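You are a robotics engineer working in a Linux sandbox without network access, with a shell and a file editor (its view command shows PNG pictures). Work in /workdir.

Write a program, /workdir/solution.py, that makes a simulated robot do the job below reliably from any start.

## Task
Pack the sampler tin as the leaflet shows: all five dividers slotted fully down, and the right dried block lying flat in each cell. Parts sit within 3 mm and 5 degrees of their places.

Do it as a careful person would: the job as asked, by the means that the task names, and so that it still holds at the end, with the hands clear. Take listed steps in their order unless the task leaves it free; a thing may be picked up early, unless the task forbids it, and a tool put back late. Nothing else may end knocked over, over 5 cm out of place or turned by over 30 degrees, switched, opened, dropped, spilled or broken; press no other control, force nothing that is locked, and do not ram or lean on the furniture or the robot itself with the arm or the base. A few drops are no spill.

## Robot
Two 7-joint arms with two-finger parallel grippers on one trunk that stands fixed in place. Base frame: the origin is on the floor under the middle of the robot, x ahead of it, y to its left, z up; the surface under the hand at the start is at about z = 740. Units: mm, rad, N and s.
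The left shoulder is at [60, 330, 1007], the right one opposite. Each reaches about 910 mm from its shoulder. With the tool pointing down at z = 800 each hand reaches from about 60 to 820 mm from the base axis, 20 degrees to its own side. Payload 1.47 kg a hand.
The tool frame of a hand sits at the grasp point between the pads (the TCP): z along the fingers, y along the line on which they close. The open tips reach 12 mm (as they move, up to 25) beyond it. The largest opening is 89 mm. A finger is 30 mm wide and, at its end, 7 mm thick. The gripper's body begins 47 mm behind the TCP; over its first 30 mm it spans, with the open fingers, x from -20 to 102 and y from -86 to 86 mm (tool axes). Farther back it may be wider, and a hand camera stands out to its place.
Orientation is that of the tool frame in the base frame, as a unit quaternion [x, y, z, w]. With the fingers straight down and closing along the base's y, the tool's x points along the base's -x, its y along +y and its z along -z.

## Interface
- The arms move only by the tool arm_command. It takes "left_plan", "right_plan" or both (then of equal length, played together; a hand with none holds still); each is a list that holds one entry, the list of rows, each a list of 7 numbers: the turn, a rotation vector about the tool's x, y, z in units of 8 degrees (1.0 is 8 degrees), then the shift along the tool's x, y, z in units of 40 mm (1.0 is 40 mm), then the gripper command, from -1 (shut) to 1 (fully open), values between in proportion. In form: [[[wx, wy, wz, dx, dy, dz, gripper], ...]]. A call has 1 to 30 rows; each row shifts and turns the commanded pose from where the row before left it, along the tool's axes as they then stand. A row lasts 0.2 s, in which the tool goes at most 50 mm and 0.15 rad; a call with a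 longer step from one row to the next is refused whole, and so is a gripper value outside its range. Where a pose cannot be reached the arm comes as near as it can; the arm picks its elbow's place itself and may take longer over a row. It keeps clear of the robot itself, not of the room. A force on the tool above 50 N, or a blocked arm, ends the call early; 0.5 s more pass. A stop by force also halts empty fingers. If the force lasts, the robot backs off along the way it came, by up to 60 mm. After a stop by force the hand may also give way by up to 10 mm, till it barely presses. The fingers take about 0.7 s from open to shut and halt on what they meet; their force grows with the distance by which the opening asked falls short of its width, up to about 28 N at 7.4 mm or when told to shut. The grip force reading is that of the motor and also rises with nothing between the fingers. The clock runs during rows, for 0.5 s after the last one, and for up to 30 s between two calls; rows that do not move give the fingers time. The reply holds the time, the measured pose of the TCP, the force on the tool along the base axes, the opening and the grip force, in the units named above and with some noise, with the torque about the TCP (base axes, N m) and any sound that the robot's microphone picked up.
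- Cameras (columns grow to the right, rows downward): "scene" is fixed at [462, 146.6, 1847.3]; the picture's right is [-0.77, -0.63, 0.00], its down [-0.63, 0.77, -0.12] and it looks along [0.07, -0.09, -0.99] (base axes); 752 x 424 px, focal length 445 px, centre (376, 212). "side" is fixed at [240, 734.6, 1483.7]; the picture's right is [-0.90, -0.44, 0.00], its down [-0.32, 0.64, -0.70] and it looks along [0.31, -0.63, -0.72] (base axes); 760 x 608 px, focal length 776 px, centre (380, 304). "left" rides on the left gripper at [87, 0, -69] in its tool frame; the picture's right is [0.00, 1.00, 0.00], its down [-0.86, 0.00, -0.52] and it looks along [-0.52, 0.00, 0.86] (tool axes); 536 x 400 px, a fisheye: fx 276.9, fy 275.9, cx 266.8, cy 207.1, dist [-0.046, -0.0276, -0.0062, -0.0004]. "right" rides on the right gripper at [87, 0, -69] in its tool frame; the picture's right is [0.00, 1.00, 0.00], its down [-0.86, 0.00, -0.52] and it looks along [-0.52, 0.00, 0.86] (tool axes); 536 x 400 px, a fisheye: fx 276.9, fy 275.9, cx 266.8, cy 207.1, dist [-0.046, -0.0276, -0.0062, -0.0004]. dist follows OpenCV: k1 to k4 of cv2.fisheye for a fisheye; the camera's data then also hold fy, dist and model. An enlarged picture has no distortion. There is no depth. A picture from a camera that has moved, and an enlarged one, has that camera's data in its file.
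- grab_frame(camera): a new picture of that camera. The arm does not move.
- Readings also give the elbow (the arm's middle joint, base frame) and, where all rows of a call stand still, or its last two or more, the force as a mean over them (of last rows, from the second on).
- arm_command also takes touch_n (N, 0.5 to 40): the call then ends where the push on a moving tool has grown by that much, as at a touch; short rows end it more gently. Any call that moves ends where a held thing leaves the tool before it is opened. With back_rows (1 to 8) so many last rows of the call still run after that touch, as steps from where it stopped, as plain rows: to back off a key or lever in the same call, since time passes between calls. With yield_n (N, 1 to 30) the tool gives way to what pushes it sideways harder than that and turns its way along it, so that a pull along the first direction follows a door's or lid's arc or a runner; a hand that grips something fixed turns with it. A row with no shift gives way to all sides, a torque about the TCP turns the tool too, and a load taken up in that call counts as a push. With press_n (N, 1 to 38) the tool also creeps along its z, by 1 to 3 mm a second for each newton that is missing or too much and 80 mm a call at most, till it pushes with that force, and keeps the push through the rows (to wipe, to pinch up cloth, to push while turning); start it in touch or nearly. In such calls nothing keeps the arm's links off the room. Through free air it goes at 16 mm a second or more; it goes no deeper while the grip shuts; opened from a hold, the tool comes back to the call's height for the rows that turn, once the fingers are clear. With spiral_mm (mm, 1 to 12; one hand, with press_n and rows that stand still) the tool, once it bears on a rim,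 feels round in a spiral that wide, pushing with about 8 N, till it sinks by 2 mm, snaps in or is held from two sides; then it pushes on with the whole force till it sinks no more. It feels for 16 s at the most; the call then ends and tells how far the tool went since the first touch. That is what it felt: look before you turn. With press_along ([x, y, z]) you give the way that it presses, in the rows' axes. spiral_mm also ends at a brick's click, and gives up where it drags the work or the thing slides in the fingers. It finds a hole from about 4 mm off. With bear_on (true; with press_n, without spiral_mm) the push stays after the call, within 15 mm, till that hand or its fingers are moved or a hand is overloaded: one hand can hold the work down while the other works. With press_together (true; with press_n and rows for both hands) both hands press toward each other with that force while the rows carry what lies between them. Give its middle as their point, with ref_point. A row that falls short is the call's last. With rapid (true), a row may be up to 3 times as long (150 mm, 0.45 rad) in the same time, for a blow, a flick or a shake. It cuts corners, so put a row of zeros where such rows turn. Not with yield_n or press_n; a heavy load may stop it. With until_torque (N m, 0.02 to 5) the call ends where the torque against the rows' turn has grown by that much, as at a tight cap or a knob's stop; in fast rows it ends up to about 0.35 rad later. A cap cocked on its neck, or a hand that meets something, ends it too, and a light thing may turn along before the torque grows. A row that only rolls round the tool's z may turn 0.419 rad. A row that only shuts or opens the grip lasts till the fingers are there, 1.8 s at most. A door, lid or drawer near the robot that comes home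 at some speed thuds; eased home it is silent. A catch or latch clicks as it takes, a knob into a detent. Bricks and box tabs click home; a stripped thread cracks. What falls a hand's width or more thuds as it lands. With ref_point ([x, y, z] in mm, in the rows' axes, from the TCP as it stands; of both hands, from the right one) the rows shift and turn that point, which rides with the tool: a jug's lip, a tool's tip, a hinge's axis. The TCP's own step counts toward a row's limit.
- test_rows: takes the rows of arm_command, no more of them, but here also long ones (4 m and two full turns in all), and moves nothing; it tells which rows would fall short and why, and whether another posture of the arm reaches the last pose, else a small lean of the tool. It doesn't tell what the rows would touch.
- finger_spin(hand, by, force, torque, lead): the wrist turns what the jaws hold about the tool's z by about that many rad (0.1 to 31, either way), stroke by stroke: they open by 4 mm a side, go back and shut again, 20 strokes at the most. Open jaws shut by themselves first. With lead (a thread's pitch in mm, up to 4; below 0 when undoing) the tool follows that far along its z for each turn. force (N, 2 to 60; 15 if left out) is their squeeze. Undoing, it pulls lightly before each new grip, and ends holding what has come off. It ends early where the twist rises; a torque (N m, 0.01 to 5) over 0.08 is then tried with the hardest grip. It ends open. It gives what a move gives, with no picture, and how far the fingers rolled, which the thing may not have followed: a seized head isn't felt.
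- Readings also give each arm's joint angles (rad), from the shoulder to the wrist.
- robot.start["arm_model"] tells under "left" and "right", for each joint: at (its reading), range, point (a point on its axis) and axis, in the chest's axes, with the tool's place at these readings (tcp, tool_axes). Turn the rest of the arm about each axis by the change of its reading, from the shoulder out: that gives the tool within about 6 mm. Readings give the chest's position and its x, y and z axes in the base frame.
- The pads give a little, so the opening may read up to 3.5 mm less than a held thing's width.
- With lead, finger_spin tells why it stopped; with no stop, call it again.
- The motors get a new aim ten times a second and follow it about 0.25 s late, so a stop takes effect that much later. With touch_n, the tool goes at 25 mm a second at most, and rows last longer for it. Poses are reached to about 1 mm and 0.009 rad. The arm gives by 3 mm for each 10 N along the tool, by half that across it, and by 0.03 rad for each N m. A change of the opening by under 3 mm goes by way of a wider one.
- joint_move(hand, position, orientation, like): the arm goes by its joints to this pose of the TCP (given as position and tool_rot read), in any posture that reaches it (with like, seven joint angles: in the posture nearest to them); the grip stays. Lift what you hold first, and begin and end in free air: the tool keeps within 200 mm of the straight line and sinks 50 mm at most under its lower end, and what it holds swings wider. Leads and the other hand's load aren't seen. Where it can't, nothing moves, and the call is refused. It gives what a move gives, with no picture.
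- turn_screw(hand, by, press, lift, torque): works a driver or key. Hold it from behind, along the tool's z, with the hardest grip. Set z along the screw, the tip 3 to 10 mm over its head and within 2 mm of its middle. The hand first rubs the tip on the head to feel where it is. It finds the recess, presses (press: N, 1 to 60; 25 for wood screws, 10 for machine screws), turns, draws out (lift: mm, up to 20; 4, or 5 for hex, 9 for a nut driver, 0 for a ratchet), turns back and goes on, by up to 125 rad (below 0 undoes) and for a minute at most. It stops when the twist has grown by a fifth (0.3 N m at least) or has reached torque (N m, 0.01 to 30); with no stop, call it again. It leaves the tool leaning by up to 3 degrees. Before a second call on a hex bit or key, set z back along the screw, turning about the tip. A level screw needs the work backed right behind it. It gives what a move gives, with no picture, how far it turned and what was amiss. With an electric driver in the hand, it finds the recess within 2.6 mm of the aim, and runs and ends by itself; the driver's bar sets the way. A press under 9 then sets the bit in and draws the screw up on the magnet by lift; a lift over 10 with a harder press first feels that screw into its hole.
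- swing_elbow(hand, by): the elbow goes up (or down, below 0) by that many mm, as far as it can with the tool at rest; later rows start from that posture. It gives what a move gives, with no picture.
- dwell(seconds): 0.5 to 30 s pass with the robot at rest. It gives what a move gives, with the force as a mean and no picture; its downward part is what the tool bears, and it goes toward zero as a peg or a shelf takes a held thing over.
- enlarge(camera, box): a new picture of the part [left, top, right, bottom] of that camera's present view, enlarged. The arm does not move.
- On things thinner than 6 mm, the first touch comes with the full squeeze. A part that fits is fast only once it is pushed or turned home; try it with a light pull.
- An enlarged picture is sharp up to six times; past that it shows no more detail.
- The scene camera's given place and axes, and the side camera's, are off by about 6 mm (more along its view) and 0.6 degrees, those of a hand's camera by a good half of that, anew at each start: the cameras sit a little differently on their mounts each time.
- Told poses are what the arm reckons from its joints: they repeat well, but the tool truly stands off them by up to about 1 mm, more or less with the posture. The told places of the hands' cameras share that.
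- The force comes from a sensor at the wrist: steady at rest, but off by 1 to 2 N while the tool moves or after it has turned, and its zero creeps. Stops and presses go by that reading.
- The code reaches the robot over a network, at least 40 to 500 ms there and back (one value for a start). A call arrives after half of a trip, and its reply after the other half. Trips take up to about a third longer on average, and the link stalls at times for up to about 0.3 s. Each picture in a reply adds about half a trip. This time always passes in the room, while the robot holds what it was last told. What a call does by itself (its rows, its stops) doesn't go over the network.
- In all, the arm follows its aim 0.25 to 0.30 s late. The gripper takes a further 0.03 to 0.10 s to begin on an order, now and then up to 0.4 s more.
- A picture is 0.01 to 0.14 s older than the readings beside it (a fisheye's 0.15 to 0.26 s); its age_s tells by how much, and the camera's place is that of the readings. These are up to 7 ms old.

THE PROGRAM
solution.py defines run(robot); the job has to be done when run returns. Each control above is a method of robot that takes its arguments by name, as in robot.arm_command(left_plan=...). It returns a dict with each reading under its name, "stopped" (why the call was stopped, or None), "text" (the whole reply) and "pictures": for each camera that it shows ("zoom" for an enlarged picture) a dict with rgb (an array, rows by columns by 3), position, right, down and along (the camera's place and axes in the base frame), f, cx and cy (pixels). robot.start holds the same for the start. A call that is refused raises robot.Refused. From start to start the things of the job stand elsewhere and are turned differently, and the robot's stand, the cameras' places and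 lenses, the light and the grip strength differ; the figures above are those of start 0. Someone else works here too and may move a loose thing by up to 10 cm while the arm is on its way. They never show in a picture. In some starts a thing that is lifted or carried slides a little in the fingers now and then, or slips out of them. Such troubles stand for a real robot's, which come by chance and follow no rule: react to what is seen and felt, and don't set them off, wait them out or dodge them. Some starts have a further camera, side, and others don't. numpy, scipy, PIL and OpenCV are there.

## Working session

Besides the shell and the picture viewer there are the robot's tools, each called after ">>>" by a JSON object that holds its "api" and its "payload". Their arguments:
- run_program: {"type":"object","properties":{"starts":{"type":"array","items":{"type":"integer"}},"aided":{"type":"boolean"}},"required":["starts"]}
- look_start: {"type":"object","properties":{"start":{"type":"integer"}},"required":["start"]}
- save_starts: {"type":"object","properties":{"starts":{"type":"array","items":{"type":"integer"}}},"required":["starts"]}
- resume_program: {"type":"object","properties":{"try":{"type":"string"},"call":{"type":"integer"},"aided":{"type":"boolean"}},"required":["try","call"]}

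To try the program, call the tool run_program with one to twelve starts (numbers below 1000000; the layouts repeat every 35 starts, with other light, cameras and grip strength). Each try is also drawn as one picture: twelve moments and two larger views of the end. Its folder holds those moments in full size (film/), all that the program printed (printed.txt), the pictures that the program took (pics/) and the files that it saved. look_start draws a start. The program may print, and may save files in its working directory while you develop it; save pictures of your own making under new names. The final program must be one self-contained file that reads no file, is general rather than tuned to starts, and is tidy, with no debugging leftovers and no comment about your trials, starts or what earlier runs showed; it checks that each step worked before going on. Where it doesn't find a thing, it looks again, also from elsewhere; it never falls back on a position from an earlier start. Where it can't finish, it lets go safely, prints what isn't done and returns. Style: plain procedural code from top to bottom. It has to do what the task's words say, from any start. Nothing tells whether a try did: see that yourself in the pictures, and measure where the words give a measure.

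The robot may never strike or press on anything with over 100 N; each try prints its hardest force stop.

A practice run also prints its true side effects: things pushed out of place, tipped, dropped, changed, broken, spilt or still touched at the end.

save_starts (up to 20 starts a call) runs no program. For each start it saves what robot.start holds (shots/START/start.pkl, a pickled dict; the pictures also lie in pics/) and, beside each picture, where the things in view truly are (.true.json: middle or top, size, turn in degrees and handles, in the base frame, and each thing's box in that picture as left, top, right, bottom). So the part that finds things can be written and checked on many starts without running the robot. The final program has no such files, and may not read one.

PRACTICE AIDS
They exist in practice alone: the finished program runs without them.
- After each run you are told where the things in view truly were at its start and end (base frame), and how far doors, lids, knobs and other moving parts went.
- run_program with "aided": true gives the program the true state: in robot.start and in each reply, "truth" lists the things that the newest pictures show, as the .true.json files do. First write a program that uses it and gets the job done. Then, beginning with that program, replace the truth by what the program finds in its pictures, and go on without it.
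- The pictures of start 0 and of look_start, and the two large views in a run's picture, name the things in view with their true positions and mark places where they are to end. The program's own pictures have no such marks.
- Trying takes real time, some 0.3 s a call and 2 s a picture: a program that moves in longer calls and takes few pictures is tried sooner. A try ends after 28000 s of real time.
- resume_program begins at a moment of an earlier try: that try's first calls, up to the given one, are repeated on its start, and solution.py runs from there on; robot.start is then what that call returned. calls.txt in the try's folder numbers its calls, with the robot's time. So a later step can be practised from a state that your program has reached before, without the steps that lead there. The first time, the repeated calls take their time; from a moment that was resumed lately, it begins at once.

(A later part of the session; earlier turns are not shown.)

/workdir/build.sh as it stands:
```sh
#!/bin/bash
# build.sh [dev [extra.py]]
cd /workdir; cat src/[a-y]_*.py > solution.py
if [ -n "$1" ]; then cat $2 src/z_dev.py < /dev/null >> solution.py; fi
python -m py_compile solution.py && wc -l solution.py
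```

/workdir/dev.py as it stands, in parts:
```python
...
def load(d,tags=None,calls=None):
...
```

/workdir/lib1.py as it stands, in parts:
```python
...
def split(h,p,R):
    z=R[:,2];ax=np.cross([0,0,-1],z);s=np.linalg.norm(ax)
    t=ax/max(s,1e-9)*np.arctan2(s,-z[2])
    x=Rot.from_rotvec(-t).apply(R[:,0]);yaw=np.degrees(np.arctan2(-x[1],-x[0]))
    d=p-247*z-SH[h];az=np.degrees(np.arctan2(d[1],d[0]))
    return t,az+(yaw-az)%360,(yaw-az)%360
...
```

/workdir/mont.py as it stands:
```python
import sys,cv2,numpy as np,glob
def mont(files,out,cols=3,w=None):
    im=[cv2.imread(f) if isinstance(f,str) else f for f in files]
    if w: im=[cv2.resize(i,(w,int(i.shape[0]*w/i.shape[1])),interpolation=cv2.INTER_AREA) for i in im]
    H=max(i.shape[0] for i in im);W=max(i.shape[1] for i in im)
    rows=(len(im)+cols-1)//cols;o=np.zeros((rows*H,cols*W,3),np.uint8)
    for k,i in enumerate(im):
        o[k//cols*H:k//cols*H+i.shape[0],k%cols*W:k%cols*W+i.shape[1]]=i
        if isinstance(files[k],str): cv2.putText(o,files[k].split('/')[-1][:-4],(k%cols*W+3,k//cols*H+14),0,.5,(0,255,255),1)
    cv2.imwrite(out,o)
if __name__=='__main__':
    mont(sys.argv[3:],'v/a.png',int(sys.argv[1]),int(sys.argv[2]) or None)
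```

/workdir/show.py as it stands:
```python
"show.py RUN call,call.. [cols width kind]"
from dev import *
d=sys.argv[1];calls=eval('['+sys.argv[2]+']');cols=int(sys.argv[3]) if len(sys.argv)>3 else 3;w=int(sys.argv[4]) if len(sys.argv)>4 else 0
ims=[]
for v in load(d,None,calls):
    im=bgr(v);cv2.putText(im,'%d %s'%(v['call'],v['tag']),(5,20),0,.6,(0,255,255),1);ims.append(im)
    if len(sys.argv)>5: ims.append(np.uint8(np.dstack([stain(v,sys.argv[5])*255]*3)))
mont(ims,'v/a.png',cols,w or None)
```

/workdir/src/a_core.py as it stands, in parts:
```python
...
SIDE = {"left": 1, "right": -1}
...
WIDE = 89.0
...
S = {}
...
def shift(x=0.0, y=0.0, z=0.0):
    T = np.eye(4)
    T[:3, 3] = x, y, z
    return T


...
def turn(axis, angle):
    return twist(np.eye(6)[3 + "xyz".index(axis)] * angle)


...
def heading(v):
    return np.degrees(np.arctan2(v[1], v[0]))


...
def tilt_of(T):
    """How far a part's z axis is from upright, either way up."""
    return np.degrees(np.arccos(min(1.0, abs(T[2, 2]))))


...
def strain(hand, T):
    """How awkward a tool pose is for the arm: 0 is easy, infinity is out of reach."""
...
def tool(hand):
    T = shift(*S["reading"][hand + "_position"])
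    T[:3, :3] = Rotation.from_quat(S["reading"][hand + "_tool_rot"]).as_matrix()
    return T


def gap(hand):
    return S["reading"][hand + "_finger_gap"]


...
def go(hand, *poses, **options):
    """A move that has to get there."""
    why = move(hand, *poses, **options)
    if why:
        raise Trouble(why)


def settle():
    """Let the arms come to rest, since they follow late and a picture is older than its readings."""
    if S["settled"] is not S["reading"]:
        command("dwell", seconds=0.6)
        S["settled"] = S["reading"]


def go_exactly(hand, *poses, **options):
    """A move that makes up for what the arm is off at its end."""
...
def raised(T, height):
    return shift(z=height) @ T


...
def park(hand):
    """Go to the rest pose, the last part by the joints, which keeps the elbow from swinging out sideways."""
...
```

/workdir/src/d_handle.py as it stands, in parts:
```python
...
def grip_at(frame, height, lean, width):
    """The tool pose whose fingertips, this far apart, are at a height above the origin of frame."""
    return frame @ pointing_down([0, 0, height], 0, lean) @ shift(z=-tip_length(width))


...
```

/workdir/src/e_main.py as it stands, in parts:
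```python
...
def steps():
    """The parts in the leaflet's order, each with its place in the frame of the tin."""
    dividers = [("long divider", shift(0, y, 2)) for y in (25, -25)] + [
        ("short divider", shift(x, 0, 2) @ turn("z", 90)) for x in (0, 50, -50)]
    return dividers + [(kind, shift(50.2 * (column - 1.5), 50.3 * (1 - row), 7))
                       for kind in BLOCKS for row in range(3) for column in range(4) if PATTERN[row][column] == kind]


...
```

```bash
cd /workdir && cat > calls.py <<'E'
"calls.py RUN hand from to"
from dev import *
L=pickle.load(open(sys.argv[1]+'/log.pkl','rb'));h=sys.argv[2]
for i in range(int(sys.argv[3])-1,int(sys.argv[4])):
    n,k,r,t=L[i]
    if h+'_position' in r:
        S['reading']=r;T=tool(h);p=k.get(h+'_plan')
        print(i+1,n[:3],t,len(p[0]) if p else '',round((p[0][-1][6]+1)*44.5,1) if p else '',r[h+'_position'],round(heading(T[:3,0])),round(tilt_of(T),1),'gap',r[h+'_finger_gap'],r[h+'_finger_force'],r[h+'_contact_force'],(r.get('stopped') or '')[:70],[r[k] for k in r if 'sound' in k or 'hear' in k] or '')
E
python calls.py runs/012_start2 right 760 776; python calls.py runs/012_start19 right 855 872; python calls.py runs/012_start19 right 2260 2266
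```

```text
760 arm pick_up 13 60.0 [623.5, -218.1, 827.6] 96 5.2 gap 59.7 0.0 [0.4, 0.5, -0.3]  
761 dwe pick_up   [623.5, -218.1, 827.6] 96 5.1 gap 59.7 0.0 [0.1, 0.3, -0.2]  
763 arm pick_up 6 60.0 [623.3, -217.9, 801.7] 96 5.1 gap 59.7 0.0 [0.1, -0.3, 0.3]  
764 arm pick_up 1 48.0 [623.3, -218.0, 801.8] 96 5.1 gap 47.5 0.1 [-0.4, -0.2, 0.3]  
765 arm pick_up 1 39.5 [623.1, -218.1, 802.0] 96 5.2 gap 51.6 0.0 [-0.2, -0.1, 0.2]  
766 dwe pick_up   [623.1, -218.1, 801.9] 96 5.2 gap 40.0 0.6 [-0.5, 0.1, 0.0]  
767 arm let_go 1 46.5 [623.1, -218.0, 801.9] 96 5.2 gap 45.9 0.0 [-0.3, 0.0, 0.1]  
768 dwe let_go   [623.1, -218.0, 801.9] 96 5.2 gap 45.9 0.0 [-0.3, 0.0, 0.1]  
769 arm let_go 3 46.5 [623.7, -218.1, 821.7] 96 5.2 gap 45.9 0.0 [-0.1, -0.4, -0.1]  
770 arm let_go 1 46.5 [623.8, -218.1, 865.1] 96 5.1 gap 45.9 0.0 [-0.3, -0.1, -0.1]  
771 arm  12 46.5 [570.4, -228.6, 938.1] 11 0.2 gap 45.9 0.1 [-0.3, -0.3, -0.5]  
772 joi    [390.5, -339.4, 990.5] 0 0.0 gap 45.9 0.1 [-0.1, -0.5, 0.0]  
773 arm survey 5 46.5 [576.1, -380.5, 937.5] -6 0.2 gap 45.9 0.0 [0.0, -0.5, 0.4]  
774 arm survey 3 89.0 [532.2, -376.2, 986.0] -6 19.9 gap 88.8 0.0 [-0.3, -0.3, -0.2]  
775 dwe survey   [532.2, -376.2, 986.2] -6 19.9 gap 88.8 0.0 [-0.2, -0.7, -0.2]  
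855 arm pick_up 12 60.0 [669.7, -246.1, 828.1] 81 5.0 gap 60.0 0.0 [0.3, 0.0, 0.3]  
856 dwe pick_up   [669.7, -246.1, 828.0] 81 5.0 gap 60.0 0.1 [0.0, -0.3, 0.3]  
857 arm pick_up 1 60.0 [669.9, -245.1, 826.7] 81 5.0 gap 60.0 0.0 [0.3, 0.0, 0.3]  
858 dwe pick_up   [669.9, -245.2, 826.8] 81 5.0 gap 60.0 0.0 [0.1, -0.3, -0.3]  
860 arm pick_up 6 60.0 [669.9, -245.4, 800.9] 81 5.0 gap 60.0 0.1 [-0.3, 0.0, 0.0]  
861 arm pick_up 1 48.0 [670.0, -245.5, 801.2] 81 5.0 gap 48.1 0.1 [-0.2, 0.1, 0.0]  
862 arm pick_up 1 39.5 [670.0, -245.5, 801.4] 81 5.0 gap 38.9 20.5 [-0.3, 0.0, 0.1]  
863 dwe pick_up   [670.0, -245.5, 801.2] 81 5.0 gap 39.7 0.1 [-0.1, 0.0, 0.1]  
864 arm let_go 1 46.2 [670.0, -245.5, 801.2] 81 5.0 gap 45.5 0.0 [-0.1, 0.1, 0.0]  
865 dwe let_go   [670.0, -245.5, 801.3] 81 5.0 gap 45.5 0.0 [-0.1, 0.2, 0.0]  
866 arm let_go 3 46.2 [669.6, -245.5, 821.5] 81 5.0 gap 45.5 0.1 [-0.1, 0.0, -0.1]  
867 arm let_go 1 46.2 [669.4, -246.0, 863.5] 81 5.0 gap 45.5 0.1 [-0.2, 0.1, -0.2]  
868 arm  11 46.2 [575.8, -259.0, 937.1] 8 0.1 gap 45.5 0.1 [-0.2, 0.0, -0.4]  
869 joi    [389.8, -339.6, 989.9] 0 0.1 gap 45.5 0.0 [0.0, 0.0, 0.2]  
870 arm survey 5 46.2 [578.4, -378.9, 936.2] -5 0.1 gap 45.5 0.1 [-0.3, 0.2, -0.6]  
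871 arm survey 3 89.0 [533.0, -374.5, 985.8] -5 19.9 gap 88.7 0.1 [0.2, 0.3, -0.1]  
872 dwe survey   [532.7, -374.5, 985.7] -5 19.8 gap 88.7 0.1 [0.0, 0.3, -0.3]  
2260 arm pick_up 6 60.0 [669.2, -247.1, 801.1] 82 5.1 gap 59.7 0.0 [-0.1, -0.2, -0.2]  
2261 arm pick_up 1 48.0 [669.2, -247.0, 801.3] 82 5.1 gap 47.6 0.1 [-0.2, -0.3, 0.1]  
2262 arm pick_up 1 39.5 [669.2, -247.0, 801.3] 82 5.1 gap 39.7 0.1 [-0.1, 0.0, -0.1]  
2263 dwe pick_up   [669.2, -247.1, 801.3] 82 5.1 gap 39.7 0.1 [0.0, 0.1, 0.1]  
2264 arm let_go 1 46.2 [669.2, -247.1, 801.3] 82 5.1 gap 45.5 0.1 [-0.3, 0.0, 0.1]  
2265 dwe let_go   [669.2, -247.1, 801.3] 82 5.1 gap 45.5 0.0 [-0.1, -0.1, 0.2]  
2266 arm let_go 3 46.2 [668.9, -246.8, 821.2] 82 5.1 gap 45.5 0.1 [-0.4, 0.1, -0.2]  
```

```bash
cd /workdir && cat > t9.py <<'E'
from dev import *
R={}
for d in sys.argv[1:]:
    L=pickle.load(open(d+'/log.pkl','rb'));kind=None;seen=0
    for i,(n,k,r,t) in enumerate(L):
        if 'state' in r:
            st=r['state'];kind=st['todo'][0][0] if st.get('todo') else steps()[min(16,len(st['packed']))][0]
        for key in r:
            if key not in('t','text','stopped','pictures','truth','state') and not key.startswith(('left_','right_','chest')) and 'reach' not in key and '19' in d: print(d,i+1,t,key,str(r[key])[:80])
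        for h in SIDE:
            p=k.get(h+'_plan')
            if p and len(p[0])==1 and t=='pick_up' and abs((p[0][0][6]+1)*44.5-39.5)<.1 and L[i+1][0]=='dwell':
                q=L[i+1][2];R.setdefault(kind,[]).append('%s:%.1f/%.0f>%.1f/%.1f'%(d.split('start')[1],r[h+'_finger_gap'],r[h+'_finger_force'],q[h+'_finger_gap'],q[h+'_finger_force']))
for k in R: print(k,*R[k][:(70 if k=='strawberry' else 22)])
E
python t9.py runs/011* runs/012*; ls *.py
```

```text
runs/012_start19 2 calibrate left joints allow a turn about the tool's z of [3.142, -3.142]
runs/012_start19 4 calibrate taken 
runs/012_start19 6 calibrate right joints allow a turn about the tool's z of [3.142, -3.142]
runs/012_start19 8 calibrate taken 
runs/012_start19 9 find_leaflet right joints allow a turn about the tool's z of [3.142, -3.142]
runs/012_start19 11 find_leaflet left joints allow a turn about the tool's z of [2.967, -3.142]
runs/012_start19 13 find_leaflet taken 
runs/012_start19 14 find_leaflet left joints allow a turn about the tool's z of [3.142, -2.967]
runs/012_start19 16 find_leaflet taken 
runs/012_start19 17 find_leaflet left joints allow a turn about the tool's z of [3.665, -3.142]
runs/012_start19 19 find_leaflet taken 
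runs/012_start19 20 find_leaflet left joints allow a turn about the tool's z of [3.142, -3.142]
runs/012_start19 22 find_leaflet taken 
runs/012_start19 24 survey right joints allow a turn about the tool's z of [3.142, -3.142]
runs/012_start19 25 survey right joints allow a turn about the tool's z of [3.142, -3.142]
runs/012_start19 27 survey taken 
runs/012_start19 28 survey right joints allow a turn about the tool's z of [2.967, -2.967]
runs/012_start19 30 survey taken 
runs/012_start19 31 survey right joints allow a turn about the tool's z of [3.84, -3.142]
runs/012_start19 33 survey taken 
runs/012_start19 34 survey right joints allow a turn about the tool's z of [2.967, -3.142]
runs/012_start19 36 survey taken 
runs/012_start19 38 survey left joints allow a turn about the tool's z of [3.142, -3.142]
runs/012_start19 39 survey left joints allow a turn about the tool's z of [3.84, -3.142]
runs/012_start19 41 survey taken 
runs/012_start19 42 survey left joints allow a turn about the tool's z of [2.967, -2.967]
runs/012_start19 44 survey taken 
runs/012_start19 45 survey left joints allow a turn about the tool's z of [3.142, -3.84]
runs/012_start19 47 survey taken 
runs/012_start19 48 survey left joints allow a turn about the tool's z of [3.142, -2.967]
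runs/012_start19 50 survey taken 
runs/012_start19 51 measure_tin left joints allow a turn about the tool's z of [3.665, -3.665]
runs/012_start19 53 measure_tin taken 
runs/012_start19 54 align left joints allow a turn about the tool's z of [3.142, -2.967]
runs/012_start19 56 align right joints allow a turn about the tool's z of [2.967, -3.142]
runs/012_start19 57 align right joints allow a turn about the tool's z of [4.538, -1.92]
runs/012_start19 59 align taken 
runs/012_start19 60 align right joints allow a turn about the tool's z of [1.745, -4.712]
runs/012_start19 62 align taken 
runs/012_start19 63 align right joints allow a turn about the tool's z of [3.142, -3.316]
runs/012_start19 65 align taken 
runs/012_start19 67 align left joints allow a turn about the tool's z of [3.142, -2.967]
runs/012_start19 68 align left joints allow a turn about the tool's z of [4.887, -1.745]
runs/012_start19 70 align taken 
runs/012_start19 71 align left joints allow a turn about the tool's z of [2.094, -4.538]
runs/012_start19 73 align taken 
runs/012_start19 74 align left joints allow a turn about the tool's z of [3.491, -3.142]
runs/012_start19 76 align taken 
runs/012_start19 77 measure_tin left joints allow a turn about the tool's z of [3.665, -3.665]
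runs/012_start19 79 measure_tin taken 
runs/012_start19 80 inspect left joints allow a turn about the tool's z of [3.142, -3.84]
runs/012_start19 82 inspect taken 
runs/012_start19 83 inspect left joints allow a turn about the tool's z of [3.665, -3.142]
runs/012_start19 85 inspect taken 
runs/012_start19 86 pick_up left joints allow a turn about the tool's z of [5.411, -2.094]
runs/012_start19 88 pick_up left joints allow a turn about the tool's z of [5.411, -2.094]
runs/012_start19 90 pick_up taken 
runs/012_start19 91 pick_up left joints allow a turn about the tool's z of [5.411, -2.094]
runs/012_start19 92 pick_up left joints allow a turn about the tool's z of [5.411, -2.094]
runs/012_start19 93 pick_up left joints allow a turn about the tool's z of [5.411, -2.094]
runs/012_start19 95 pick_up left joints allow a turn about the tool's z of [5.411, -2.094]
runs/012_start19 96 pick_up left joints allow a turn about the tool's z of [5.411, -1.571]
runs/012_start19 97 put_in left joints allow a turn about the tool's z of [3.84, -2.618]
runs/012_start19 99 put_in taken 
runs/012_start19 100 put_in left joints allow a turn about the tool's z of [4.014, -2.793]
runs/012_start19 102 put_in left joints allow a turn about the tool's z of [4.014, -2.793]
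runs/012_start19 104 put_in left joints allow a turn about the tool's z of [4.014, -2.793]
runs/012_start19 106 put_in left joints allow a turn about the tool's z of [4.014, -2.793]
runs/012_start19 107 let_go left joints allow a turn about the tool's z of [4.014, -2.793]
runs/012_start19 109 let_go left joints allow a turn about the tool's z of [4.014, -2.793]
runs/012_start19 110 let_go left joints allow a turn about the tool's z of [3.84, -2.618]
runs/012_start19 111 inspect left joints allow a turn about the tool's z of [3.665, -3.665]
runs/012_start19 113 inspect taken 
runs/012_start19 114 inspect left joints allow a turn about the tool's z of [3.491, -3.491]
runs/012_start19 116 inspect taken 
runs/012_start19 117 inspect left joints allow a turn about the tool's z of [2.967, -2.967]
runs/012_start19 119 inspect taken 
runs/012_start19 120 inspect left joints allow a turn about the tool's z of [3.665, -3.142]
runs/012_start19 122 inspect taken 
runs/012_start19 123 pick_up left joints allow a turn about the tool's z of [2.094, -5.061]
runs/012_start19 125 pick_up left joints allow a turn about the tool's z of [2.094, -5.061]
runs/012_start19 127 pick_up left joints allow a turn about the tool's z of [2.094, -5.061]
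runs/012_start19 129 pick_up taken 
runs/012_start19 130 pick_up left joints allow a turn about the tool's z of [2.094, -5.061]
runs/012_start19 131 pick_up left joints allow a turn about the tool's z of [2.094, -5.061]
runs/012_start19 132 pick_up left joints allow a turn about the tool's z of [2.094, -5.061]
runs/012_start19 134 pick_up left joints allow a turn about the tool's z of [2.094, -5.061]
runs/012_start19 135 pick_up left joints allow a turn about the tool's z of [2.094, -4.887]
runs/012_start19 136 put_in left joints allow a turn about the tool's z of [4.014, -2.618]
runs/012_start19 138 put_in taken 
runs/012_start19 139 put_in left joints allow a turn about the tool's z of [4.014, -2.618]
runs/012_start19 141 put_in left joints allow a turn about the tool's z of [4.014, -2.618]
runs/012_start19 143 put_in left joints allow a turn about the tool's z of [4.014, -2.618]
runs/012_start19 144 let_go left joints allow a turn about the tool's z of [4.014, -2.618]
runs/012_start19 146 let_go left joints allow a turn about the tool's z of [4.014, -2.618]
runs/012_start19 147 let_go left joints allow a turn about the tool's z of [4.014, -2.618]
runs/012_start19 148 inspect left joints allow a turn about the tool's z of [3.665, -3.665]
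runs/012_start19 150 inspect taken 
runs/012_start19 151 inspect left joints allow a turn about the tool's z of [3.491, -3.316]
runs/012_start19 153 inspect taken 
runs/012_start19 154 inspect left joints allow a turn about the tool's z of [3.142, -2.967]
runs/012_start19 156 inspect taken 
runs/012_start19 157 inspect left joints allow a turn about the tool's z of [3.491, -3.316]
runs/012_start19 159 inspect taken 
runs/012_start19 160 pick_up left joints allow a turn about the tool's z of [5.061, -1.745]
runs/012_start19 162 pick_up left joints allow a turn about the tool's z of [5.061, -1.745]
runs/012_start19 164 pick_up taken 
runs/012_start19 165 pick_up left joints allow a turn about the tool's z of [5.236, -1.745]
runs/012_start19 166 pick_up left joints allow a turn about the tool's z of [5.236, -1.745]
runs/012_start19 167 pick_up left joints allow a turn about the tool's z of [5.236, -1.745]
runs/012_start19 169 pick_up left joints allow a turn about the tool's z of [5.061, -1.745]
runs/012_start19 170 pick_up left joints allow a turn about the tool's z of [5.061, -1.745]
runs/012_start19 171 put_in left joints allow a turn about the tool's z of [2.269, -4.189]
runs/012_start19 173 put_in taken 
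runs/012_start19 174 put_in left joints allow a turn about the tool's z of [2.269, -4.189]
runs/012_start19 176 put_in left joints allow a turn about the tool's z of [2.269, -4.189]
runs/012_start19 178 put_in left joints allow a turn about the tool's z of [2.269, -4.189]
runs/012_start19 179 let_go left joints allow a turn about the tool's z of [2.269, -4.189]
runs/012_start19 181 let_go left joints allow a turn about the tool's z of [2.269, -4.189]
runs/012_start19 182 let_go left joints allow a turn about the tool's z of [2.269, -4.189]
runs/012_start19 183 inspect left joints allow a turn about the tool's z of [3.665, -3.84]
runs/012_start19 185 inspect taken 
runs/012_start19 186 inspect left joints allow a turn about the tool's z of [3.316, -3.316]
runs/012_start19 188 inspect taken 
runs/012_start19 189 inspect left joints allow a turn about the tool's z of [3.84, -3.84]
runs/012_start19 191 inspect taken 
runs/012_start19 192 inspect left joints allow a turn about the tool's z of [3.316, -3.316]
runs/012_start19 194 inspect taken 
runs/012_start19 195 pick_up left joints allow a turn about the tool's z of [1.745, -4.887]
runs/012_start19 197 pick_up left joints allow a turn about the tool's z of [1.745, -4.887]
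runs/012_start19 199 pick_up taken 
runs/012_start19 200 pick_up left joints allow a turn about the tool's z of [1.745, -4.887]
runs/012_start19 201 pick_up left joints allow a turn about the tool's z of [1.745, -4.887]
runs/012_start19 202 pick_up left joints allow a turn about the tool's z of [1.745, -4.887]
runs/012_start19 204 pick_up left joints allow a turn about the tool's z of [1.745, -4.887]
runs/012_start19 205 pick_up left joints allow a turn about the tool's z of [1.745, -4.887]
runs/012_start19 206 put_in left joints allow a turn about the tool's z of [2.094, -4.363]
runs/012_start19 208 put_in taken 
runs/012_start19 209 put_in left joints allow a turn about the tool's z of [2.094, -4.363]
runs/012_start19 211 put_in left joints allow a turn about the tool's z of [2.094, -4.363]
runs/012_start19 212 let_go left joints allow a turn about the tool's z of [2.094, -4.363]
runs/012_start19 214 let_go left joints allow a turn about the tool's z of [2.094, -4.363]
runs/012_start19 215 let_go left joints allow a turn about the tool's z of [2.094, -4.363]
runs/012_start19 216 inspect left joints allow a turn about the tool's z of [3.665, -3.665]
runs/012_start19 218 inspect taken 
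runs/012_start19 219 inspect left joints allow a turn about the tool's z of [3.316, -3.316]
runs/012_start19 221 inspect taken 
runs/012_start19 222 inspect left joints allow a turn about the tool's z of [3.665, -3.665]
runs/012_start19 224 inspect taken 
runs/012_start19 225 inspect left joints allow a turn about the tool's z of [3.316, -3.316]
runs/012_start19 227 inspect taken 
runs/012_start19 228 pick_up left joints allow a turn about the tool's z of [4.887, -1.571]
runs/012_start19 230 pick_up taken 
runs/012_start19 231 pick_up left joints allow a turn about the tool's z of [4.887, -1.571]
runs/012_start19 232 pick_up left joints allow a turn about the tool's z of [4.887, -1.571]
runs/012_start19 233 pick_up left joints allow a turn about the tool's z of [4.887, -1.571]
runs/012_start19 235 pick_up left joints allow a turn about the tool's z of [4.887, -1.571]
runs/012_start19 236 pick_up left joints allow a turn about the tool's z of [4.887, -1.571]
runs/012_start19 237 put_in left joints allow a turn about the tool's z of [2.443, -4.189]
runs/012_start19 239 put_in taken 
runs/012_start19 240 put_in left joints allow a turn about the tool's z of [2.443, -4.363]
runs/012_start19 242 put_in left joints allow a turn about the tool's z of [2.443, -4.363]
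runs/012_start19 244 put_in left joints allow a turn about the tool's z of [2.443, -4.363]
runs/012_start19 246 put_in left joints allow a turn about the tool's z of [2.443, -4.363]
runs/012_start19 246 put_in stopped in row 8 (left hand) the force on the tool changed by as much as was asked; the commanded pose now li
runs/012_start19 247 put_in left joints allow a turn about the tool's z of [2.443, -4.363]
runs/012_start19 247 put_in the left tool went since the first touch [2.1, -0.7, -0.5]
runs/012_start19 248 let_go left joints allow a turn about the tool's z of [2.443, -4.363]
runs/012_start19 250 let_go left joints allow a turn about the tool's z of [2.443, -4.363]
runs/012_start19 251 let_go left joints allow a turn about the tool's z of [2.443, -4.189]
runs/012_start19 252 inspect left joints allow a turn about the tool's z of [3.84, -3.142]
runs/012_start19 254 inspect taken 
runs/012_start19 255 inspect left joints allow a turn about the tool's z of [3.491, -3.316]
runs/012_start19 257 inspect taken 
runs/012_start19 258 inspect left joints allow a turn about the tool's z of [3.665, -3.665]
runs/012_start19 260 inspect taken 
runs/012_start19 261 inspect left joints allow a turn about the tool's z of [3.491, -3.491]
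runs/012_start19 263 inspect taken 
runs/012_start19 264 inspect left joints allow a turn about the tool's z of [3.665, -3.665]
runs/012_start19 266 inspect taken 
runs/012_start19 267 inspect left joints allow a turn about the tool's z of [3.491, -3.316]
runs/012_start19 269 inspect taken 
runs/012_start19 270 inspect left joints allow a turn about the tool's z of [3.84, -3.665]
runs/012_start19 272 inspect taken 
runs/012_start19 273 inspect left joints allow a turn about the tool's z of [3.316, -3.316]
runs/012_start19 275 inspect taken 
runs/012_start19 276 inspect left joints allow a turn about the tool's z of [3.665, -3.665]
runs/012_start19 278 inspect taken 
runs/012_start19 279 inspect left joints allow a turn about the tool's z of [3.316, -3.316]
runs/012_start19 281 inspect taken 
runs/012_start19 282 inspect left joints allow a turn about the tool's z of [3.84, -3.142]
runs/012_start19 284 inspect taken 
runs/012_start19 285 inspect left joints allow a turn about the tool's z of [3.491, -3.316]
runs/012_start19 287 inspect taken 
runs/012_start19 288 inspect left joints allow a turn about the tool's z of [3.142, -2.967]
runs/012_start19 290 inspect right joints allow a turn about the tool's z of [3.142, -3.142]
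runs/012_start19 291 inspect right joints allow a turn about the tool's z of [2.967, -2.967]
runs/012_start19 293 inspect taken 
runs/012_start19 294 inspect 3.23 times; it has an f, cx and cy of its own 
runs/012_start19 295 inspect right joints allow a turn about the tool's z of [2.967, -2.967]
runs/012_start19 297 inspect taken 
runs/012_start19 298 inspect 3.30 times; it has an f, cx and cy of its own 
runs/012_start19 299 inspect right joints allow a turn about the tool's z of [3.142, -3.142]
< truncated lines 204-1409 >
... allow a turn about the tool's z of [3.142, -3.142]
runs/012_start19 2028 survey right joints allow a turn about the tool's z of [3.142, -3.142]
runs/012_start19 2029 survey right joints allow a turn about the tool's z of [3.84, -3.84]
runs/012_start19 2031 survey taken 
runs/012_start19 2032 survey right joints allow a turn about the tool's z of [2.967, -2.967]
runs/012_start19 2034 survey taken 
runs/012_start19 2035 survey right joints allow a turn about the tool's z of [3.84, -3.84]
runs/012_start19 2037 survey taken 
runs/012_start19 2038 survey right joints allow a turn about the tool's z of [3.142, -3.665]
runs/012_start19 2040 survey taken 
runs/012_start19 2042 survey left joints allow a turn about the tool's z of [3.142, -3.142]
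runs/012_start19 2043 survey left joints allow a turn about the tool's z of [3.84, -3.84]
runs/012_start19 2045 survey taken 
runs/012_start19 2046 survey left joints allow a turn about the tool's z of [2.967, -2.967]
runs/012_start19 2048 survey taken 
runs/012_start19 2049 survey left joints allow a turn about the tool's z of [3.84, -3.84]
runs/012_start19 2051 survey taken 
runs/012_start19 2052 survey left joints allow a turn about the tool's z of [3.665, -3.142]
runs/012_start19 2054 survey taken 
runs/012_start19 2055 measure_tin left joints allow a turn about the tool's z of [3.665, -3.665]
runs/012_start19 2057 measure_tin taken 
runs/012_start19 2058 inspect left joints allow a turn about the tool's z of [3.142, -2.967]
runs/012_start19 2060 inspect right joints allow a turn about the tool's z of [3.142, -3.142]
runs/012_start19 2061 inspect right joints allow a turn about the tool's z of [3.665, -3.665]
runs/012_start19 2063 inspect taken 
runs/012_start19 2064 inspect 3.34 times; it has an f, cx and cy of its own 
runs/012_start19 2065 inspect right joints allow a turn about the tool's z of [3.665, -3.665]
runs/012_start19 2067 inspect taken 
runs/012_start19 2068 inspect 3.19 times; it has an f, cx and cy of its own 
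runs/012_start19 2069 inspect right joints allow a turn about the tool's z of [3.142, -3.142]
runs/012_start19 2071 inspect taken 
runs/012_start19 2072 inspect 2.75 times; it has an f, cx and cy of its own 
runs/012_start19 2073 pick_up right joints allow a turn about the tool's z of [4.712, -2.269]
runs/012_start19 2075 pick_up right joints allow a turn about the tool's z of [4.712, -2.269]
runs/012_start19 2077 pick_up taken 
runs/012_start19 2078 pick_up right joints allow a turn about the tool's z of [4.887, -2.269]
runs/012_start19 2079 pick_up right joints allow a turn about the tool's z of [4.887, -2.269]
runs/012_start19 2080 pick_up right joints allow a turn about the tool's z of [4.887, -2.269]
runs/012_start19 2082 let_go right joints allow a turn about the tool's z of [4.887, -2.269]
runs/012_start19 2084 let_go right joints allow a turn about the tool's z of [4.712, -2.269]
runs/012_start19 2085 let_go right joints allow a turn about the tool's z of [4.712, -2.269]
runs/012_start19 2086  right joints allow a turn about the tool's z of [3.142, -3.142]
runs/012_start19 2088 survey right joints allow a turn about the tool's z of [3.142, -3.142]
runs/012_start19 2089 survey right joints allow a turn about the tool's z of [3.84, -3.84]
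runs/012_start19 2091 survey taken 
runs/012_start19 2092 survey right joints allow a turn about the tool's z of [2.967, -2.967]
runs/012_start19 2094 survey taken 
runs/012_start19 2095 survey right joints allow a turn about the tool's z of [3.84, -3.84]
runs/012_start19 2097 survey taken 
runs/012_start19 2098 survey right joints allow a turn about the tool's z of [3.142, -3.665]
runs/012_start19 2100 survey taken 
runs/012_start19 2102 survey left joints allow a turn about the tool's z of [3.142, -3.142]
runs/012_start19 2103 survey left joints allow a turn about the tool's z of [3.84, -3.84]
runs/012_start19 2105 survey taken 
runs/012_start19 2106 survey left joints allow a turn about the tool's z of [2.967, -2.967]
runs/012_start19 2108 survey taken 
runs/012_start19 2109 survey left joints allow a turn about the tool's z of [3.84, -3.84]
runs/012_start19 2111 survey taken 
runs/012_start19 2112 survey left joints allow a turn about the tool's z of [3.665, -3.142]
runs/012_start19 2114 survey taken 
runs/012_start19 2115 measure_tin left joints allow a turn about the tool's z of [3.665, -3.665]
runs/012_start19 2117 measure_tin taken 
runs/012_start19 2118 inspect left joints allow a turn about the tool's z of [3.142, -2.967]
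runs/012_start19 2120 inspect right joints allow a turn about the tool's z of [3.142, -3.142]
runs/012_start19 2121 inspect right joints allow a turn about the tool's z of [3.665, -3.665]
runs/012_start19 2123 inspect taken 
runs/012_start19 2124 inspect 3.31 times; it has an f, cx and cy of its own 
runs/012_start19 2125 inspect right joints allow a turn about the tool's z of [3.665, -3.665]
runs/012_start19 2127 inspect taken 
runs/012_start19 2128 inspect 3.21 times; it has an f, cx and cy of its own 
runs/012_start19 2129 inspect right joints allow a turn about the tool's z of [3.142, -3.142]
runs/012_start19 2131 inspect taken 
runs/012_start19 2132 inspect 2.74 times; it has an f, cx and cy of its own 
runs/012_start19 2133 pick_up right joints allow a turn about the tool's z of [4.712, -2.269]
runs/012_start19 2135 pick_up right joints allow a turn about the tool's z of [4.712, -2.269]
runs/012_start19 2137 pick_up taken 
runs/012_start19 2138 pick_up right joints allow a turn about the tool's z of [4.887, -2.269]
runs/012_start19 2139 pick_up right joints allow a turn about the tool's z of [4.887, -2.269]
runs/012_start19 2140 pick_up right joints allow a turn about the tool's z of [4.887, -2.269]
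runs/012_start19 2142 let_go right joints allow a turn about the tool's z of [4.887, -2.269]
runs/012_start19 2144 let_go right joints allow a turn about the tool's z of [4.712, -2.269]
runs/012_start19 2145 let_go right joints allow a turn about the tool's z of [4.712, -2.269]
runs/012_start19 2146  right joints allow a turn about the tool's z of [3.142, -3.142]
runs/012_start19 2148 survey right joints allow a turn about the tool's z of [3.142, -3.142]
runs/012_start19 2149 survey right joints allow a turn about the tool's z of [3.142, -3.84]
runs/012_start19 2151 survey taken 
runs/012_start19 2152 survey right joints allow a turn about the tool's z of [2.967, -2.967]
runs/012_start19 2154 survey taken 
runs/012_start19 2155 survey right joints allow a turn about the tool's z of [3.84, -3.142]
runs/012_start19 2157 survey taken 
runs/012_start19 2158 survey right joints allow a turn about the tool's z of [2.967, -3.142]
runs/012_start19 2160 survey taken 
runs/012_start19 2162 survey left joints allow a turn about the tool's z of [3.142, -3.142]
runs/012_start19 2163 survey left joints allow a turn about the tool's z of [3.142, -3.142]
runs/012_start19 2165 survey taken 
runs/012_start19 2166 survey left joints allow a turn about the tool's z of [2.967, -2.967]
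runs/012_start19 2168 survey taken 
runs/012_start19 2169 survey left joints allow a turn about the tool's z of [3.142, -3.84]
runs/012_start19 2171 survey taken 
runs/012_start19 2172 survey left joints allow a turn about the tool's z of [3.142, -2.967]
runs/012_start19 2174 survey taken 
runs/012_start19 2175 measure_tin left joints allow a turn about the tool's z of [3.665, -3.665]
runs/012_start19 2177 measure_tin taken 
runs/012_start19 2178 inspect left joints allow a turn about the tool's z of [3.142, -2.967]
runs/012_start19 2180 inspect right joints allow a turn about the tool's z of [3.142, -3.142]
runs/012_start19 2181 inspect right joints allow a turn about the tool's z of [3.665, -3.665]
runs/012_start19 2183 inspect taken 
runs/012_start19 2184 inspect 3.26 times; it has an f, cx and cy of its own 
runs/012_start19 2185 inspect right joints allow a turn about the tool's z of [3.665, -3.665]
runs/012_start19 2187 inspect taken 
runs/012_start19 2188 inspect 3.14 times; it has an f, cx and cy of its own 
runs/012_start19 2189 inspect right joints allow a turn about the tool's z of [3.142, -3.142]
runs/012_start19 2191 inspect taken 
runs/012_start19 2192 inspect 2.68 times; it has an f, cx and cy of its own 
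runs/012_start19 2193 pick_up right joints allow a turn about the tool's z of [4.712, -2.269]
runs/012_start19 2195 pick_up right joints allow a turn about the tool's z of [4.712, -2.269]
runs/012_start19 2197 pick_up right joints allow a turn about the tool's z of [4.712, -2.269]
runs/012_start19 2199 pick_up taken 
runs/012_start19 2200 pick_up right joints allow a turn about the tool's z of [4.887, -2.269]
runs/012_start19 2201 pick_up right joints allow a turn about the tool's z of [4.887, -2.269]
runs/012_start19 2202 pick_up right joints allow a turn about the tool's z of [4.887, -2.269]
runs/012_start19 2204 let_go right joints allow a turn about the tool's z of [4.887, -2.269]
runs/012_start19 2206 let_go right joints allow a turn about the tool's z of [4.887, -2.269]
runs/012_start19 2207 let_go right joints allow a turn about the tool's z of [4.712, -2.094]
runs/012_start19 2208  right joints allow a turn about the tool's z of [3.142, -3.142]
runs/012_start19 2210 survey right joints allow a turn about the tool's z of [3.142, -3.142]
runs/012_start19 2211 survey right joints allow a turn about the tool's z of [3.84, -3.84]
runs/012_start19 2213 survey taken 
runs/012_start19 2214 survey right joints allow a turn about the tool's z of [2.967, -2.967]
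runs/012_start19 2216 survey taken 
runs/012_start19 2217 survey right joints allow a turn about the tool's z of [3.84, -3.84]
runs/012_start19 2219 survey taken 
runs/012_start19 2220 survey right joints allow a turn about the tool's z of [3.142, -3.665]
runs/012_start19 2222 survey taken 
runs/012_start19 2224 survey left joints allow a turn about the tool's z of [3.142, -3.142]
runs/012_start19 2225 survey left joints allow a turn about the tool's z of [3.84, -3.84]
runs/012_start19 2227 survey taken 
runs/012_start19 2228 survey left joints allow a turn about the tool's z of [2.967, -2.967]
runs/012_start19 2230 survey taken 
runs/012_start19 2231 survey left joints allow a turn about the tool's z of [3.84, -3.84]
runs/012_start19 2233 survey taken 
runs/012_start19 2234 survey left joints allow a turn about the tool's z of [3.665, -3.142]
runs/012_start19 2236 survey taken 
runs/012_start19 2237 measure_tin left joints allow a turn about the tool's z of [3.665, -3.665]
runs/012_start19 2239 measure_tin taken 
runs/012_start19 2240 inspect left joints allow a turn about the tool's z of [3.142, -2.967]
runs/012_start19 2242 inspect right joints allow a turn about the tool's z of [2.967, -3.142]
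runs/012_start19 2243 inspect right joints allow a turn about the tool's z of [3.665, -3.665]
runs/012_start19 2245 inspect taken 
runs/012_start19 2246 inspect 3.33 times; it has an f, cx and cy of its own 
runs/012_start19 2247 inspect right joints allow a turn about the tool's z of [3.665, -3.665]
runs/012_start19 2249 inspect taken 
runs/012_start19 2250 inspect 3.17 times; it has an f, cx and cy of its own 
runs/012_start19 2251 inspect right joints allow a turn about the tool's z of [3.142, -3.142]
runs/012_start19 2253 inspect taken 
runs/012_start19 2254 inspect 2.72 times; it has an f, cx and cy of its own 
runs/012_start19 2255 pick_up right joints allow a turn about the tool's z of [4.712, -2.269]
runs/012_start19 2257 pick_up right joints allow a turn about the tool's z of [4.712, -2.269]
runs/012_start19 2259 pick_up taken 
runs/012_start19 2260 pick_up right joints allow a turn about the tool's z of [4.887, -2.269]
runs/012_start19 2261 pick_up right joints allow a turn about the tool's z of [4.887, -2.269]
runs/012_start19 2262 pick_up right joints allow a turn about the tool's z of [4.887, -2.269]
runs/012_start19 2264 let_go right joints allow a turn about the tool's z of [4.887, -2.269]
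runs/012_start19 2266 let_go right joints allow a turn about the tool's z of [4.712, -2.269]
runs/012_start19 2267 let_go right joints allow a turn about the tool's z of [4.712, -2.269]
runs/012_start19 2268  right joints allow a turn about the tool's z of [3.142, -3.142]
beef 1:41.1/4>41.1/3.6 1:40.8/6>40.8/5.4 1:40.8/6>40.8/5.5 1:40.8/5>40.8/5.5 1:40.8/5>40.8/5.6 11:41.2/4>41.2/4.8 11:41.2/4>41.2/4.7 11:41.2/4>41.2/4.2 11:41.2/3>41.2/2.8 18:40.7/6>40.7/6.1 18:40.7/6>40.7/5.9 18:41.0/4>41.0/4.3 18:41.0/6>41.0/6.0 18:40.7/6>40.7/6.1 41:40.7/7>41.1/4.7 41:40.7/4>41.1/4.2 41:41.1/2>41.1/2.5 41:40.7/5>41.1/4.3 48:41.3/4>41.3/3.8 48:41.3/4>41.3/3.8 48:41.3/3>41.3/3.3 48:41.3/4>41.3/4.3
pea 1:40.8/4>40.8/4.2 1:41.1/3>41.1/3.6 11:40.9/4>40.9/4.5 11:41.2/2>41.2/3.3 18:40.7/5>40.7/4.7 18:40.3/5>40.3/5.5 41:41.1/3>41.1/2.4 41:40.7/8>41.1/3.1 41:40.7/4>40.7/3.8 48:41.0/4>41.0/4.2 48:41.0/3>41.0/3.7 11:40.9/3>40.9/3.5 11:40.9/4>40.9/4.5 16:40.8/4>40.8/4.5 16:41.1/3>41.1/3.3 16:40.3/2>40.8/3.8 19:40.9/3>40.9/3.8 19:41.2/3>41.2/3.0 2:40.8/4>40.8/4.3 2:40.8/4>40.8/4.3 48:41.0/4>41.0/4.0 48:41.0/3>41.0/2.6
corn 1:42.1/8>42.1/7.5 1:42.1/8>42.1/7.4 1:42.1/7>42.1/7.7 1:42.1/7>42.1/7.5 11:42.0/6>42.0/6.2 11:42.0/4>42.0/4.3 11:42.0/6>42.0/5.5 11:42.0/6>42.0/6.1 18:42.2/8>42.2/7.8 18:42.2/8>42.2/8.0 18:42.2/8>42.2/7.6 18:42.2/8>42.2/7.9 41:42.2/5>42.2/5.1 41:42.2/5>42.2/4.4 41:42.2/4>42.2/4.3 41:42.2/4>42.2/4.1 48:42.1/5>42.1/5.4 48:42.1/5>42.1/5.2 48:42.1/6>42.1/5.8 48:42.1/8>42.1/8.5 48:42.1/5>42.1/5.7 11:42.0/5>42.0/5.3
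strawberry 1:40.8/3>40.8/3.1 1:40.8/2>40.8/2.8 11:40.5/3>40.5/3.3 11:40.5/3>40.5/3.6 18:40.7/2>40.7/2.9 18:40.3/4>40.3/4.2 41:40.7/2>40.7/2.1 41:40.7/2>40.7/2.2 48:41.0/2>41.0/2.3 48:41.0/3>41.0/3.3 11:40.9/2>40.9/2.2 11:40.5/3>40.5/3.1 16:40.8/2>40.8/3.0 16:40.8/2>40.8/3.0 16:40.8/3>40.8/2.4 16:40.8/4>40.8/3.0 19:38.9/20>39.7/0.1 19:39.7/0>39.7/0.1 19:39.7/0>39.7/0.1 19:39.7/0>39.7/0.1 19:40.0/0>40.0/0.0 19:40.0/0>40.0/0.0 19:40.0/0>40.0/0.1 19:40.0/0>40.0/0.0 19:39.7/0>39.7/0.0 19:39.7/0>39.7/0.0 19:39.7/0>39.7/0.1 19:40.0/0>40.0/0.0 19:40.0/0>40.0/0.2 19:40.0/0>40.0/0.0 19:40.0/0>40.0/0.1 19:39.7/0>39.7/0.1 19:39.7/0>39.7/0.1 19:40.0/0>40.0/0.0 19:39.7/0>39.7/0.1 19:39.7/0>39.7/0.0 19:40.0/0>40.0/0.1 19:40.0/0>40.0/0.0 19:39.7/0>39.7/0.1 19:39.7/0>39.7/0.1 2:51.6/0>40.0/0.6 2:40.0/0>40.0/0.2 2:40.0/0>40.0/0.3 2:40.0/0>40.0/0.1 2:40.0/0>40.0/0.6 2:40.0/0>40.0/0.0 2:40.0/0>40.0/0.6 2:40.0/1>40.0/0.4 2:40.0/0>40.0/0.8 2:40.0/0>40.0/0.0 2:40.0/0>40.0/0.2 2:40.0/0>40.0/0.2 2:40.0/1>40.0/0.6 2:40.0/0>40.0/0.2 2:40.0/0>40.0/0.1 2:40.0/0>40.0/0.7 2:40.0/0>40.0/0.3 2:40.0/0>40.0/0.1 2:40.0/0>40.0/0.4 2:40.0/0>40.0/0.0 2:40.0/0>40.0/0.1 2:40.0/0>40.0/0.5 2:40.0/1>40.0/1.1 2:40.8/4>40.8/2.9 48:41.0/2>41.0/2.4 48:41.0/3>41.0/2.8 7:40.7/3>40.7/2.8 7:38.0/21>40.0/1.1 7:40.5/0>40.5/0.6 7:40.0/1>40.0/0.9
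an1.py
ba.py
calls.py
collect_old.py
dev.py
ed.py
lib0.py
lib1.py
mont.py
show.py
sm.py
solution.py
t1.py
t2.py
t3.py
t4.py
t5.py
t6.py
t7.py
t8.py
t9.py
tr.py
```

```bash
cd /workdir && cat > t9.py <<'E'
from dev import *
for d in sys.argv[1:]:
    L=pickle.load(open(d+'/log.pkl','rb'));o=[];free=[];truth=None
    lat=np.median([L[i][2]['t']-L[i-1][2]['t']-.6 for i in range(1,len(L)) if L[i][0]=='dwell' and 't' in L[i-1][2]] or [0])
    for i,(n,k,r,t) in enumerate(L):
        truth=r.get('truth') or truth
        for h in SIDE:
            p=k.get(h+'_plan')
            if p and len(p[0])<=3 and not np.any(np.abs(np.array(p[0])[:,:6])>1e-6) and 't' in L[i-1][2] and truth and i+1<len(L):
                ask=(p[0][-1][6]+1)*44.5;dt=r['t']-L[i-1][2]['t']-lat-.5;q=L[i+1][2]
                near=min(truth,key=lambda t:norm(np.array(t['centre'])[:2]-r[h+'_position'][:2]))
                if 'straw' in near['name'] and ask<41 and h+'_finger_gap' in q: o.append('%.1f:%.1fs %.1f/%.0f>%.1f/%.1f |'%(ask,dt,r[h+'_finger_gap'],r[h+'_finger_force'],q[h+'_finger_gap'],q[h+'_finger_force']))
                elif abs(ask-48)<.1: free.append('%.1fs %.1f|'%(dt,r[h+'_finger_gap']))
    print(d[5:],*o[:5],'   FREE',*free[:3])
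E
python t9.py runs/006* runs/007* runs/008* runs/012_start{2,7,19,11} 2>&1 | cut -c1-220 | head -30
```

```text
Traceback (most recent call last):
  File "/workdir/t9.py", line 3, in <module>
    L=pickle.load(open(d+'/log.pkl','rb'));o=[];free=[];truth=None
                  ~~~~^^^^^^^^^^^^^^^^^^^
FileNotFoundError: [Errno 2] No such file or directory: 'runs/006_start11/log.pkl'
```

```bash
cd /workdir && python t9.py $(ls runs/00[678]*/log.pkl | xargs -n1 dirname) runs/012_start{2,7,19,11} 2>&1 | cut -c1-200 | head -24; ls runs/00[2-6]*/ | head -50 | tr '\n' ' '; grep -il straw runs/00[2-6]*/printed.txt
```

```text
Traceback (most recent call last):
  File "/workdir/t9.py", line 5, in <module>
    for i,(n,k,r,t) in enumerate(L):
          ^^^^^^^^^
ValueError: not enough values to unpack (expected 4, got 3)
runs/002_start1/: calls.txt film film.png printed.txt solution.py  runs/003_start1/: calls.txt film film.png printed.txt solution.py  runs/004_start1/: calls.txt film film.png printed.txt solution.py  runs/005_start1/: calls.txt film film.png printed.txt solution.py  runs/006_start11/: calls.txt film film.png printed.txt solution.py  runs/006_start2/: calls.txt film film.png printed.txt solution.py  runs/006_start7/: calls.txt film film.png printed.txt solution.py runs/002_start1/printed.txt
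runs/006_start11/printed.txt
runs/006_start2/printed.txt
runs/006_start7/printed.txt
```

```bash
cd /workdir && python t9.py runs/012_start{2,7,19,11} 2>&1 | cut -c1-230; grep -h -i straw runs/006_start*/printed.txt | head -12 | cut -c1-200; python show.py runs/012_start19 '854,914,976,2254' 4 380
```

```text
012_start2 39.5:0.4s 51.6/0>40.0/0.6 | 39.5:-0.2s 40.0/0>40.0/0.2 | 39.5:0.0s 40.0/0>40.0/0.3 | 39.5:-0.1s 40.0/0>40.0/0.1 | 39.5:-0.2s 40.0/0>40.0/0.6 |    FREE -0.1s 48.1| -0.1s 47.5| -0.1s 47.5|
012_start7 39.5:-0.1s 40.7/3>40.7/2.8 | 39.5:0.2s 38.0/21>40.0/1.1 | 39.5:-0.1s 40.5/0>40.5/0.6 | 39.5:0.0s 40.0/1>40.0/0.9 |    FREE -0.1s 48.1| -0.1s 48.1| -0.1s 48.1|
012_start19 39.5:0.0s 38.9/20>39.7/0.1 | 39.5:-0.1s 39.7/0>39.7/0.1 | 39.5:0.0s 39.7/0>39.7/0.1 | 39.5:0.0s 39.7/0>39.7/0.1 | 39.5:0.0s 40.0/0>40.0/0.0 |    FREE -0.1s 48.1| -0.1s 47.6| -0.1s 48.1|
012_start11 39.5:-0.2s 40.9/2>40.9/2.2 | 39.5:0.1s 40.5/3>40.5/3.1 |    FREE -0.1s 47.7| -0.1s 47.7| -0.1s 48.1|
     gripped straw [-2.  -0.4 32.1] [618.0, -170.0, 771.0] -91.0 0
     lifted straw [-2.2 -1.  31.8] [617.0, -170.0, 825.0] -91.0 0
     above straw [-1.9 -0.7 32.3] [649.0, 89.0, 825.0] -11.0 0
     low straw [-1.3 -0.4 33.1] [649.0, 90.0, 775.0] -11.0 0
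     gripped straw [-0.1 -0.8 31.3] [618.0, -242.0, 771.0] -90.0 1
     lifted straw [ 0.3  0.  30.7] [618.0, -243.0, 825.0] -90.0 1
     above straw [ 0.1 -0.6 30.5] [522.0, -38.0, 825.0] -101.0 1
     low straw [-0.8 -0.1 31.1] [521.0, -38.0, 774.0] -101.0 1
     gripped straw [-0.8  0.1 32.2] [623.0, -215.0, 771.0] -84.0 0
     lifted straw [-0.4 -0.3 32.3] [623.0, -215.0, 825.0] -84.0 0
     above straw [-0.2  0.  32.3] [658.0, 52.0, 826.0] -90.0 0
     low straw [ 0.   0.  32.9] [658.0, 53.0, 775.0] -90.0 0
```

View /workdir/v/a.png

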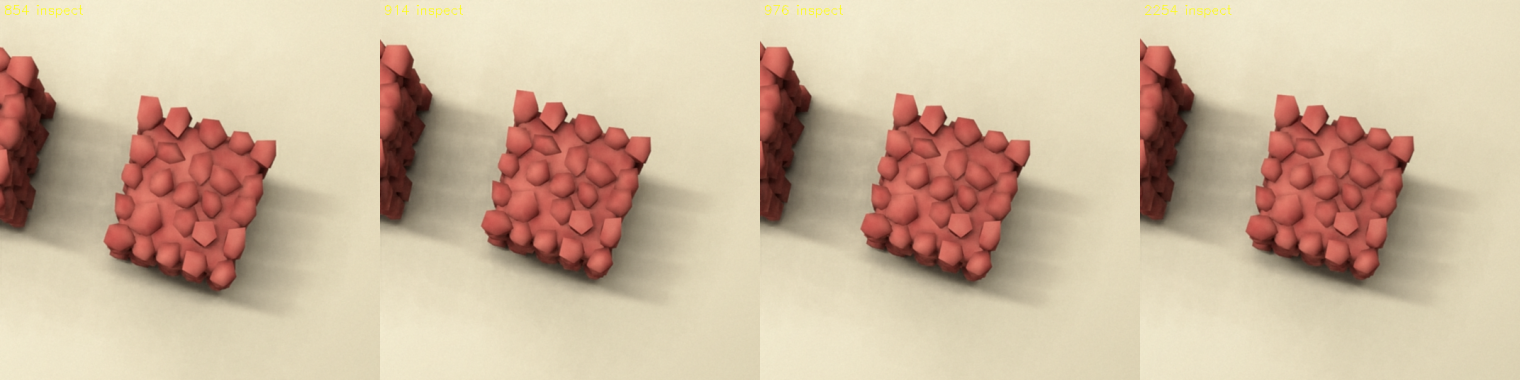

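```bash
cd /workdir && cat > x_grip.py <<'E'


def run(robot):
    S.update({"robot": robot, "reading": robot.start, "settled": None, "mount": {}, "wood": {}, "held": {},
              "tin": np.eye(4), "leaflet": [], "loose": [], "packed": [], "misses": [], "to do": steps()})
    S.update(aim={hand: tool(hand) for hand in SIDE}, opening={hand: WIDE for hand in SIDE})
    tr = robot.start["truth"]; x0 = round(tr[0]["centre"][0]); h = "right"
    asks = {657: (38.2, 37.2), 579: (37.7, 36.7), 695: (38.6, 38.2), 605: (35.7, 38.2)}[x0]
    for hand in SIDE: park(hand)
    for kind, levels in (("strawberry", asks), ("beef", (37.5, 36, 34.5, 33)), ("corn", (38.5, 37, 35.5, 34))):
        for t, ask in zip([t for t in tr if kind in t["name"]], levels):
            if t["tilt"] > 3: print(kind, "tilted"); continue
            o = []
            for yaw in range(0, 360, 90):
                for lean, dx, deep in ((0, 0, 10), (5, 0, 10), (15, 0, 10), (0, 2, 9), (0, -2, 9), (0, 0, 14), (0, 0, 18)) if kind == "strawberry" else ((10, 0, 10),):
                    T = grip_at(shift(*t["centre"]) @ turn("z", t["yaw"] + yaw) @ shift(dx), 16 - deep + 8 * np.sin(np.radians(lean)), lean, 42)
                    if strain(h, T) > 3 or kind != "strawberry" and o: continue
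                    go_exactly(h, raised(T, 45), T, opening=60)
                    go(h, opening=48); go(h, opening=ask); a = gap(h), S["reading"][h + "_finger_force"]; settle()
                    o.append("%s%.1f/%.1f" % ("(%.1f/%.0f)" % a if abs(a[0] - gap(h)) > .6 else "", gap(h), S["reading"][h + "_finger_force"]))
                    go(h, opening=60); go(h, raised(T, 60))
                o += ["|"] * bool(o)
            print(kind[:5], ask, *o)
E
./build.sh dev x_grip.py
```

```text
1276 solution.py
```

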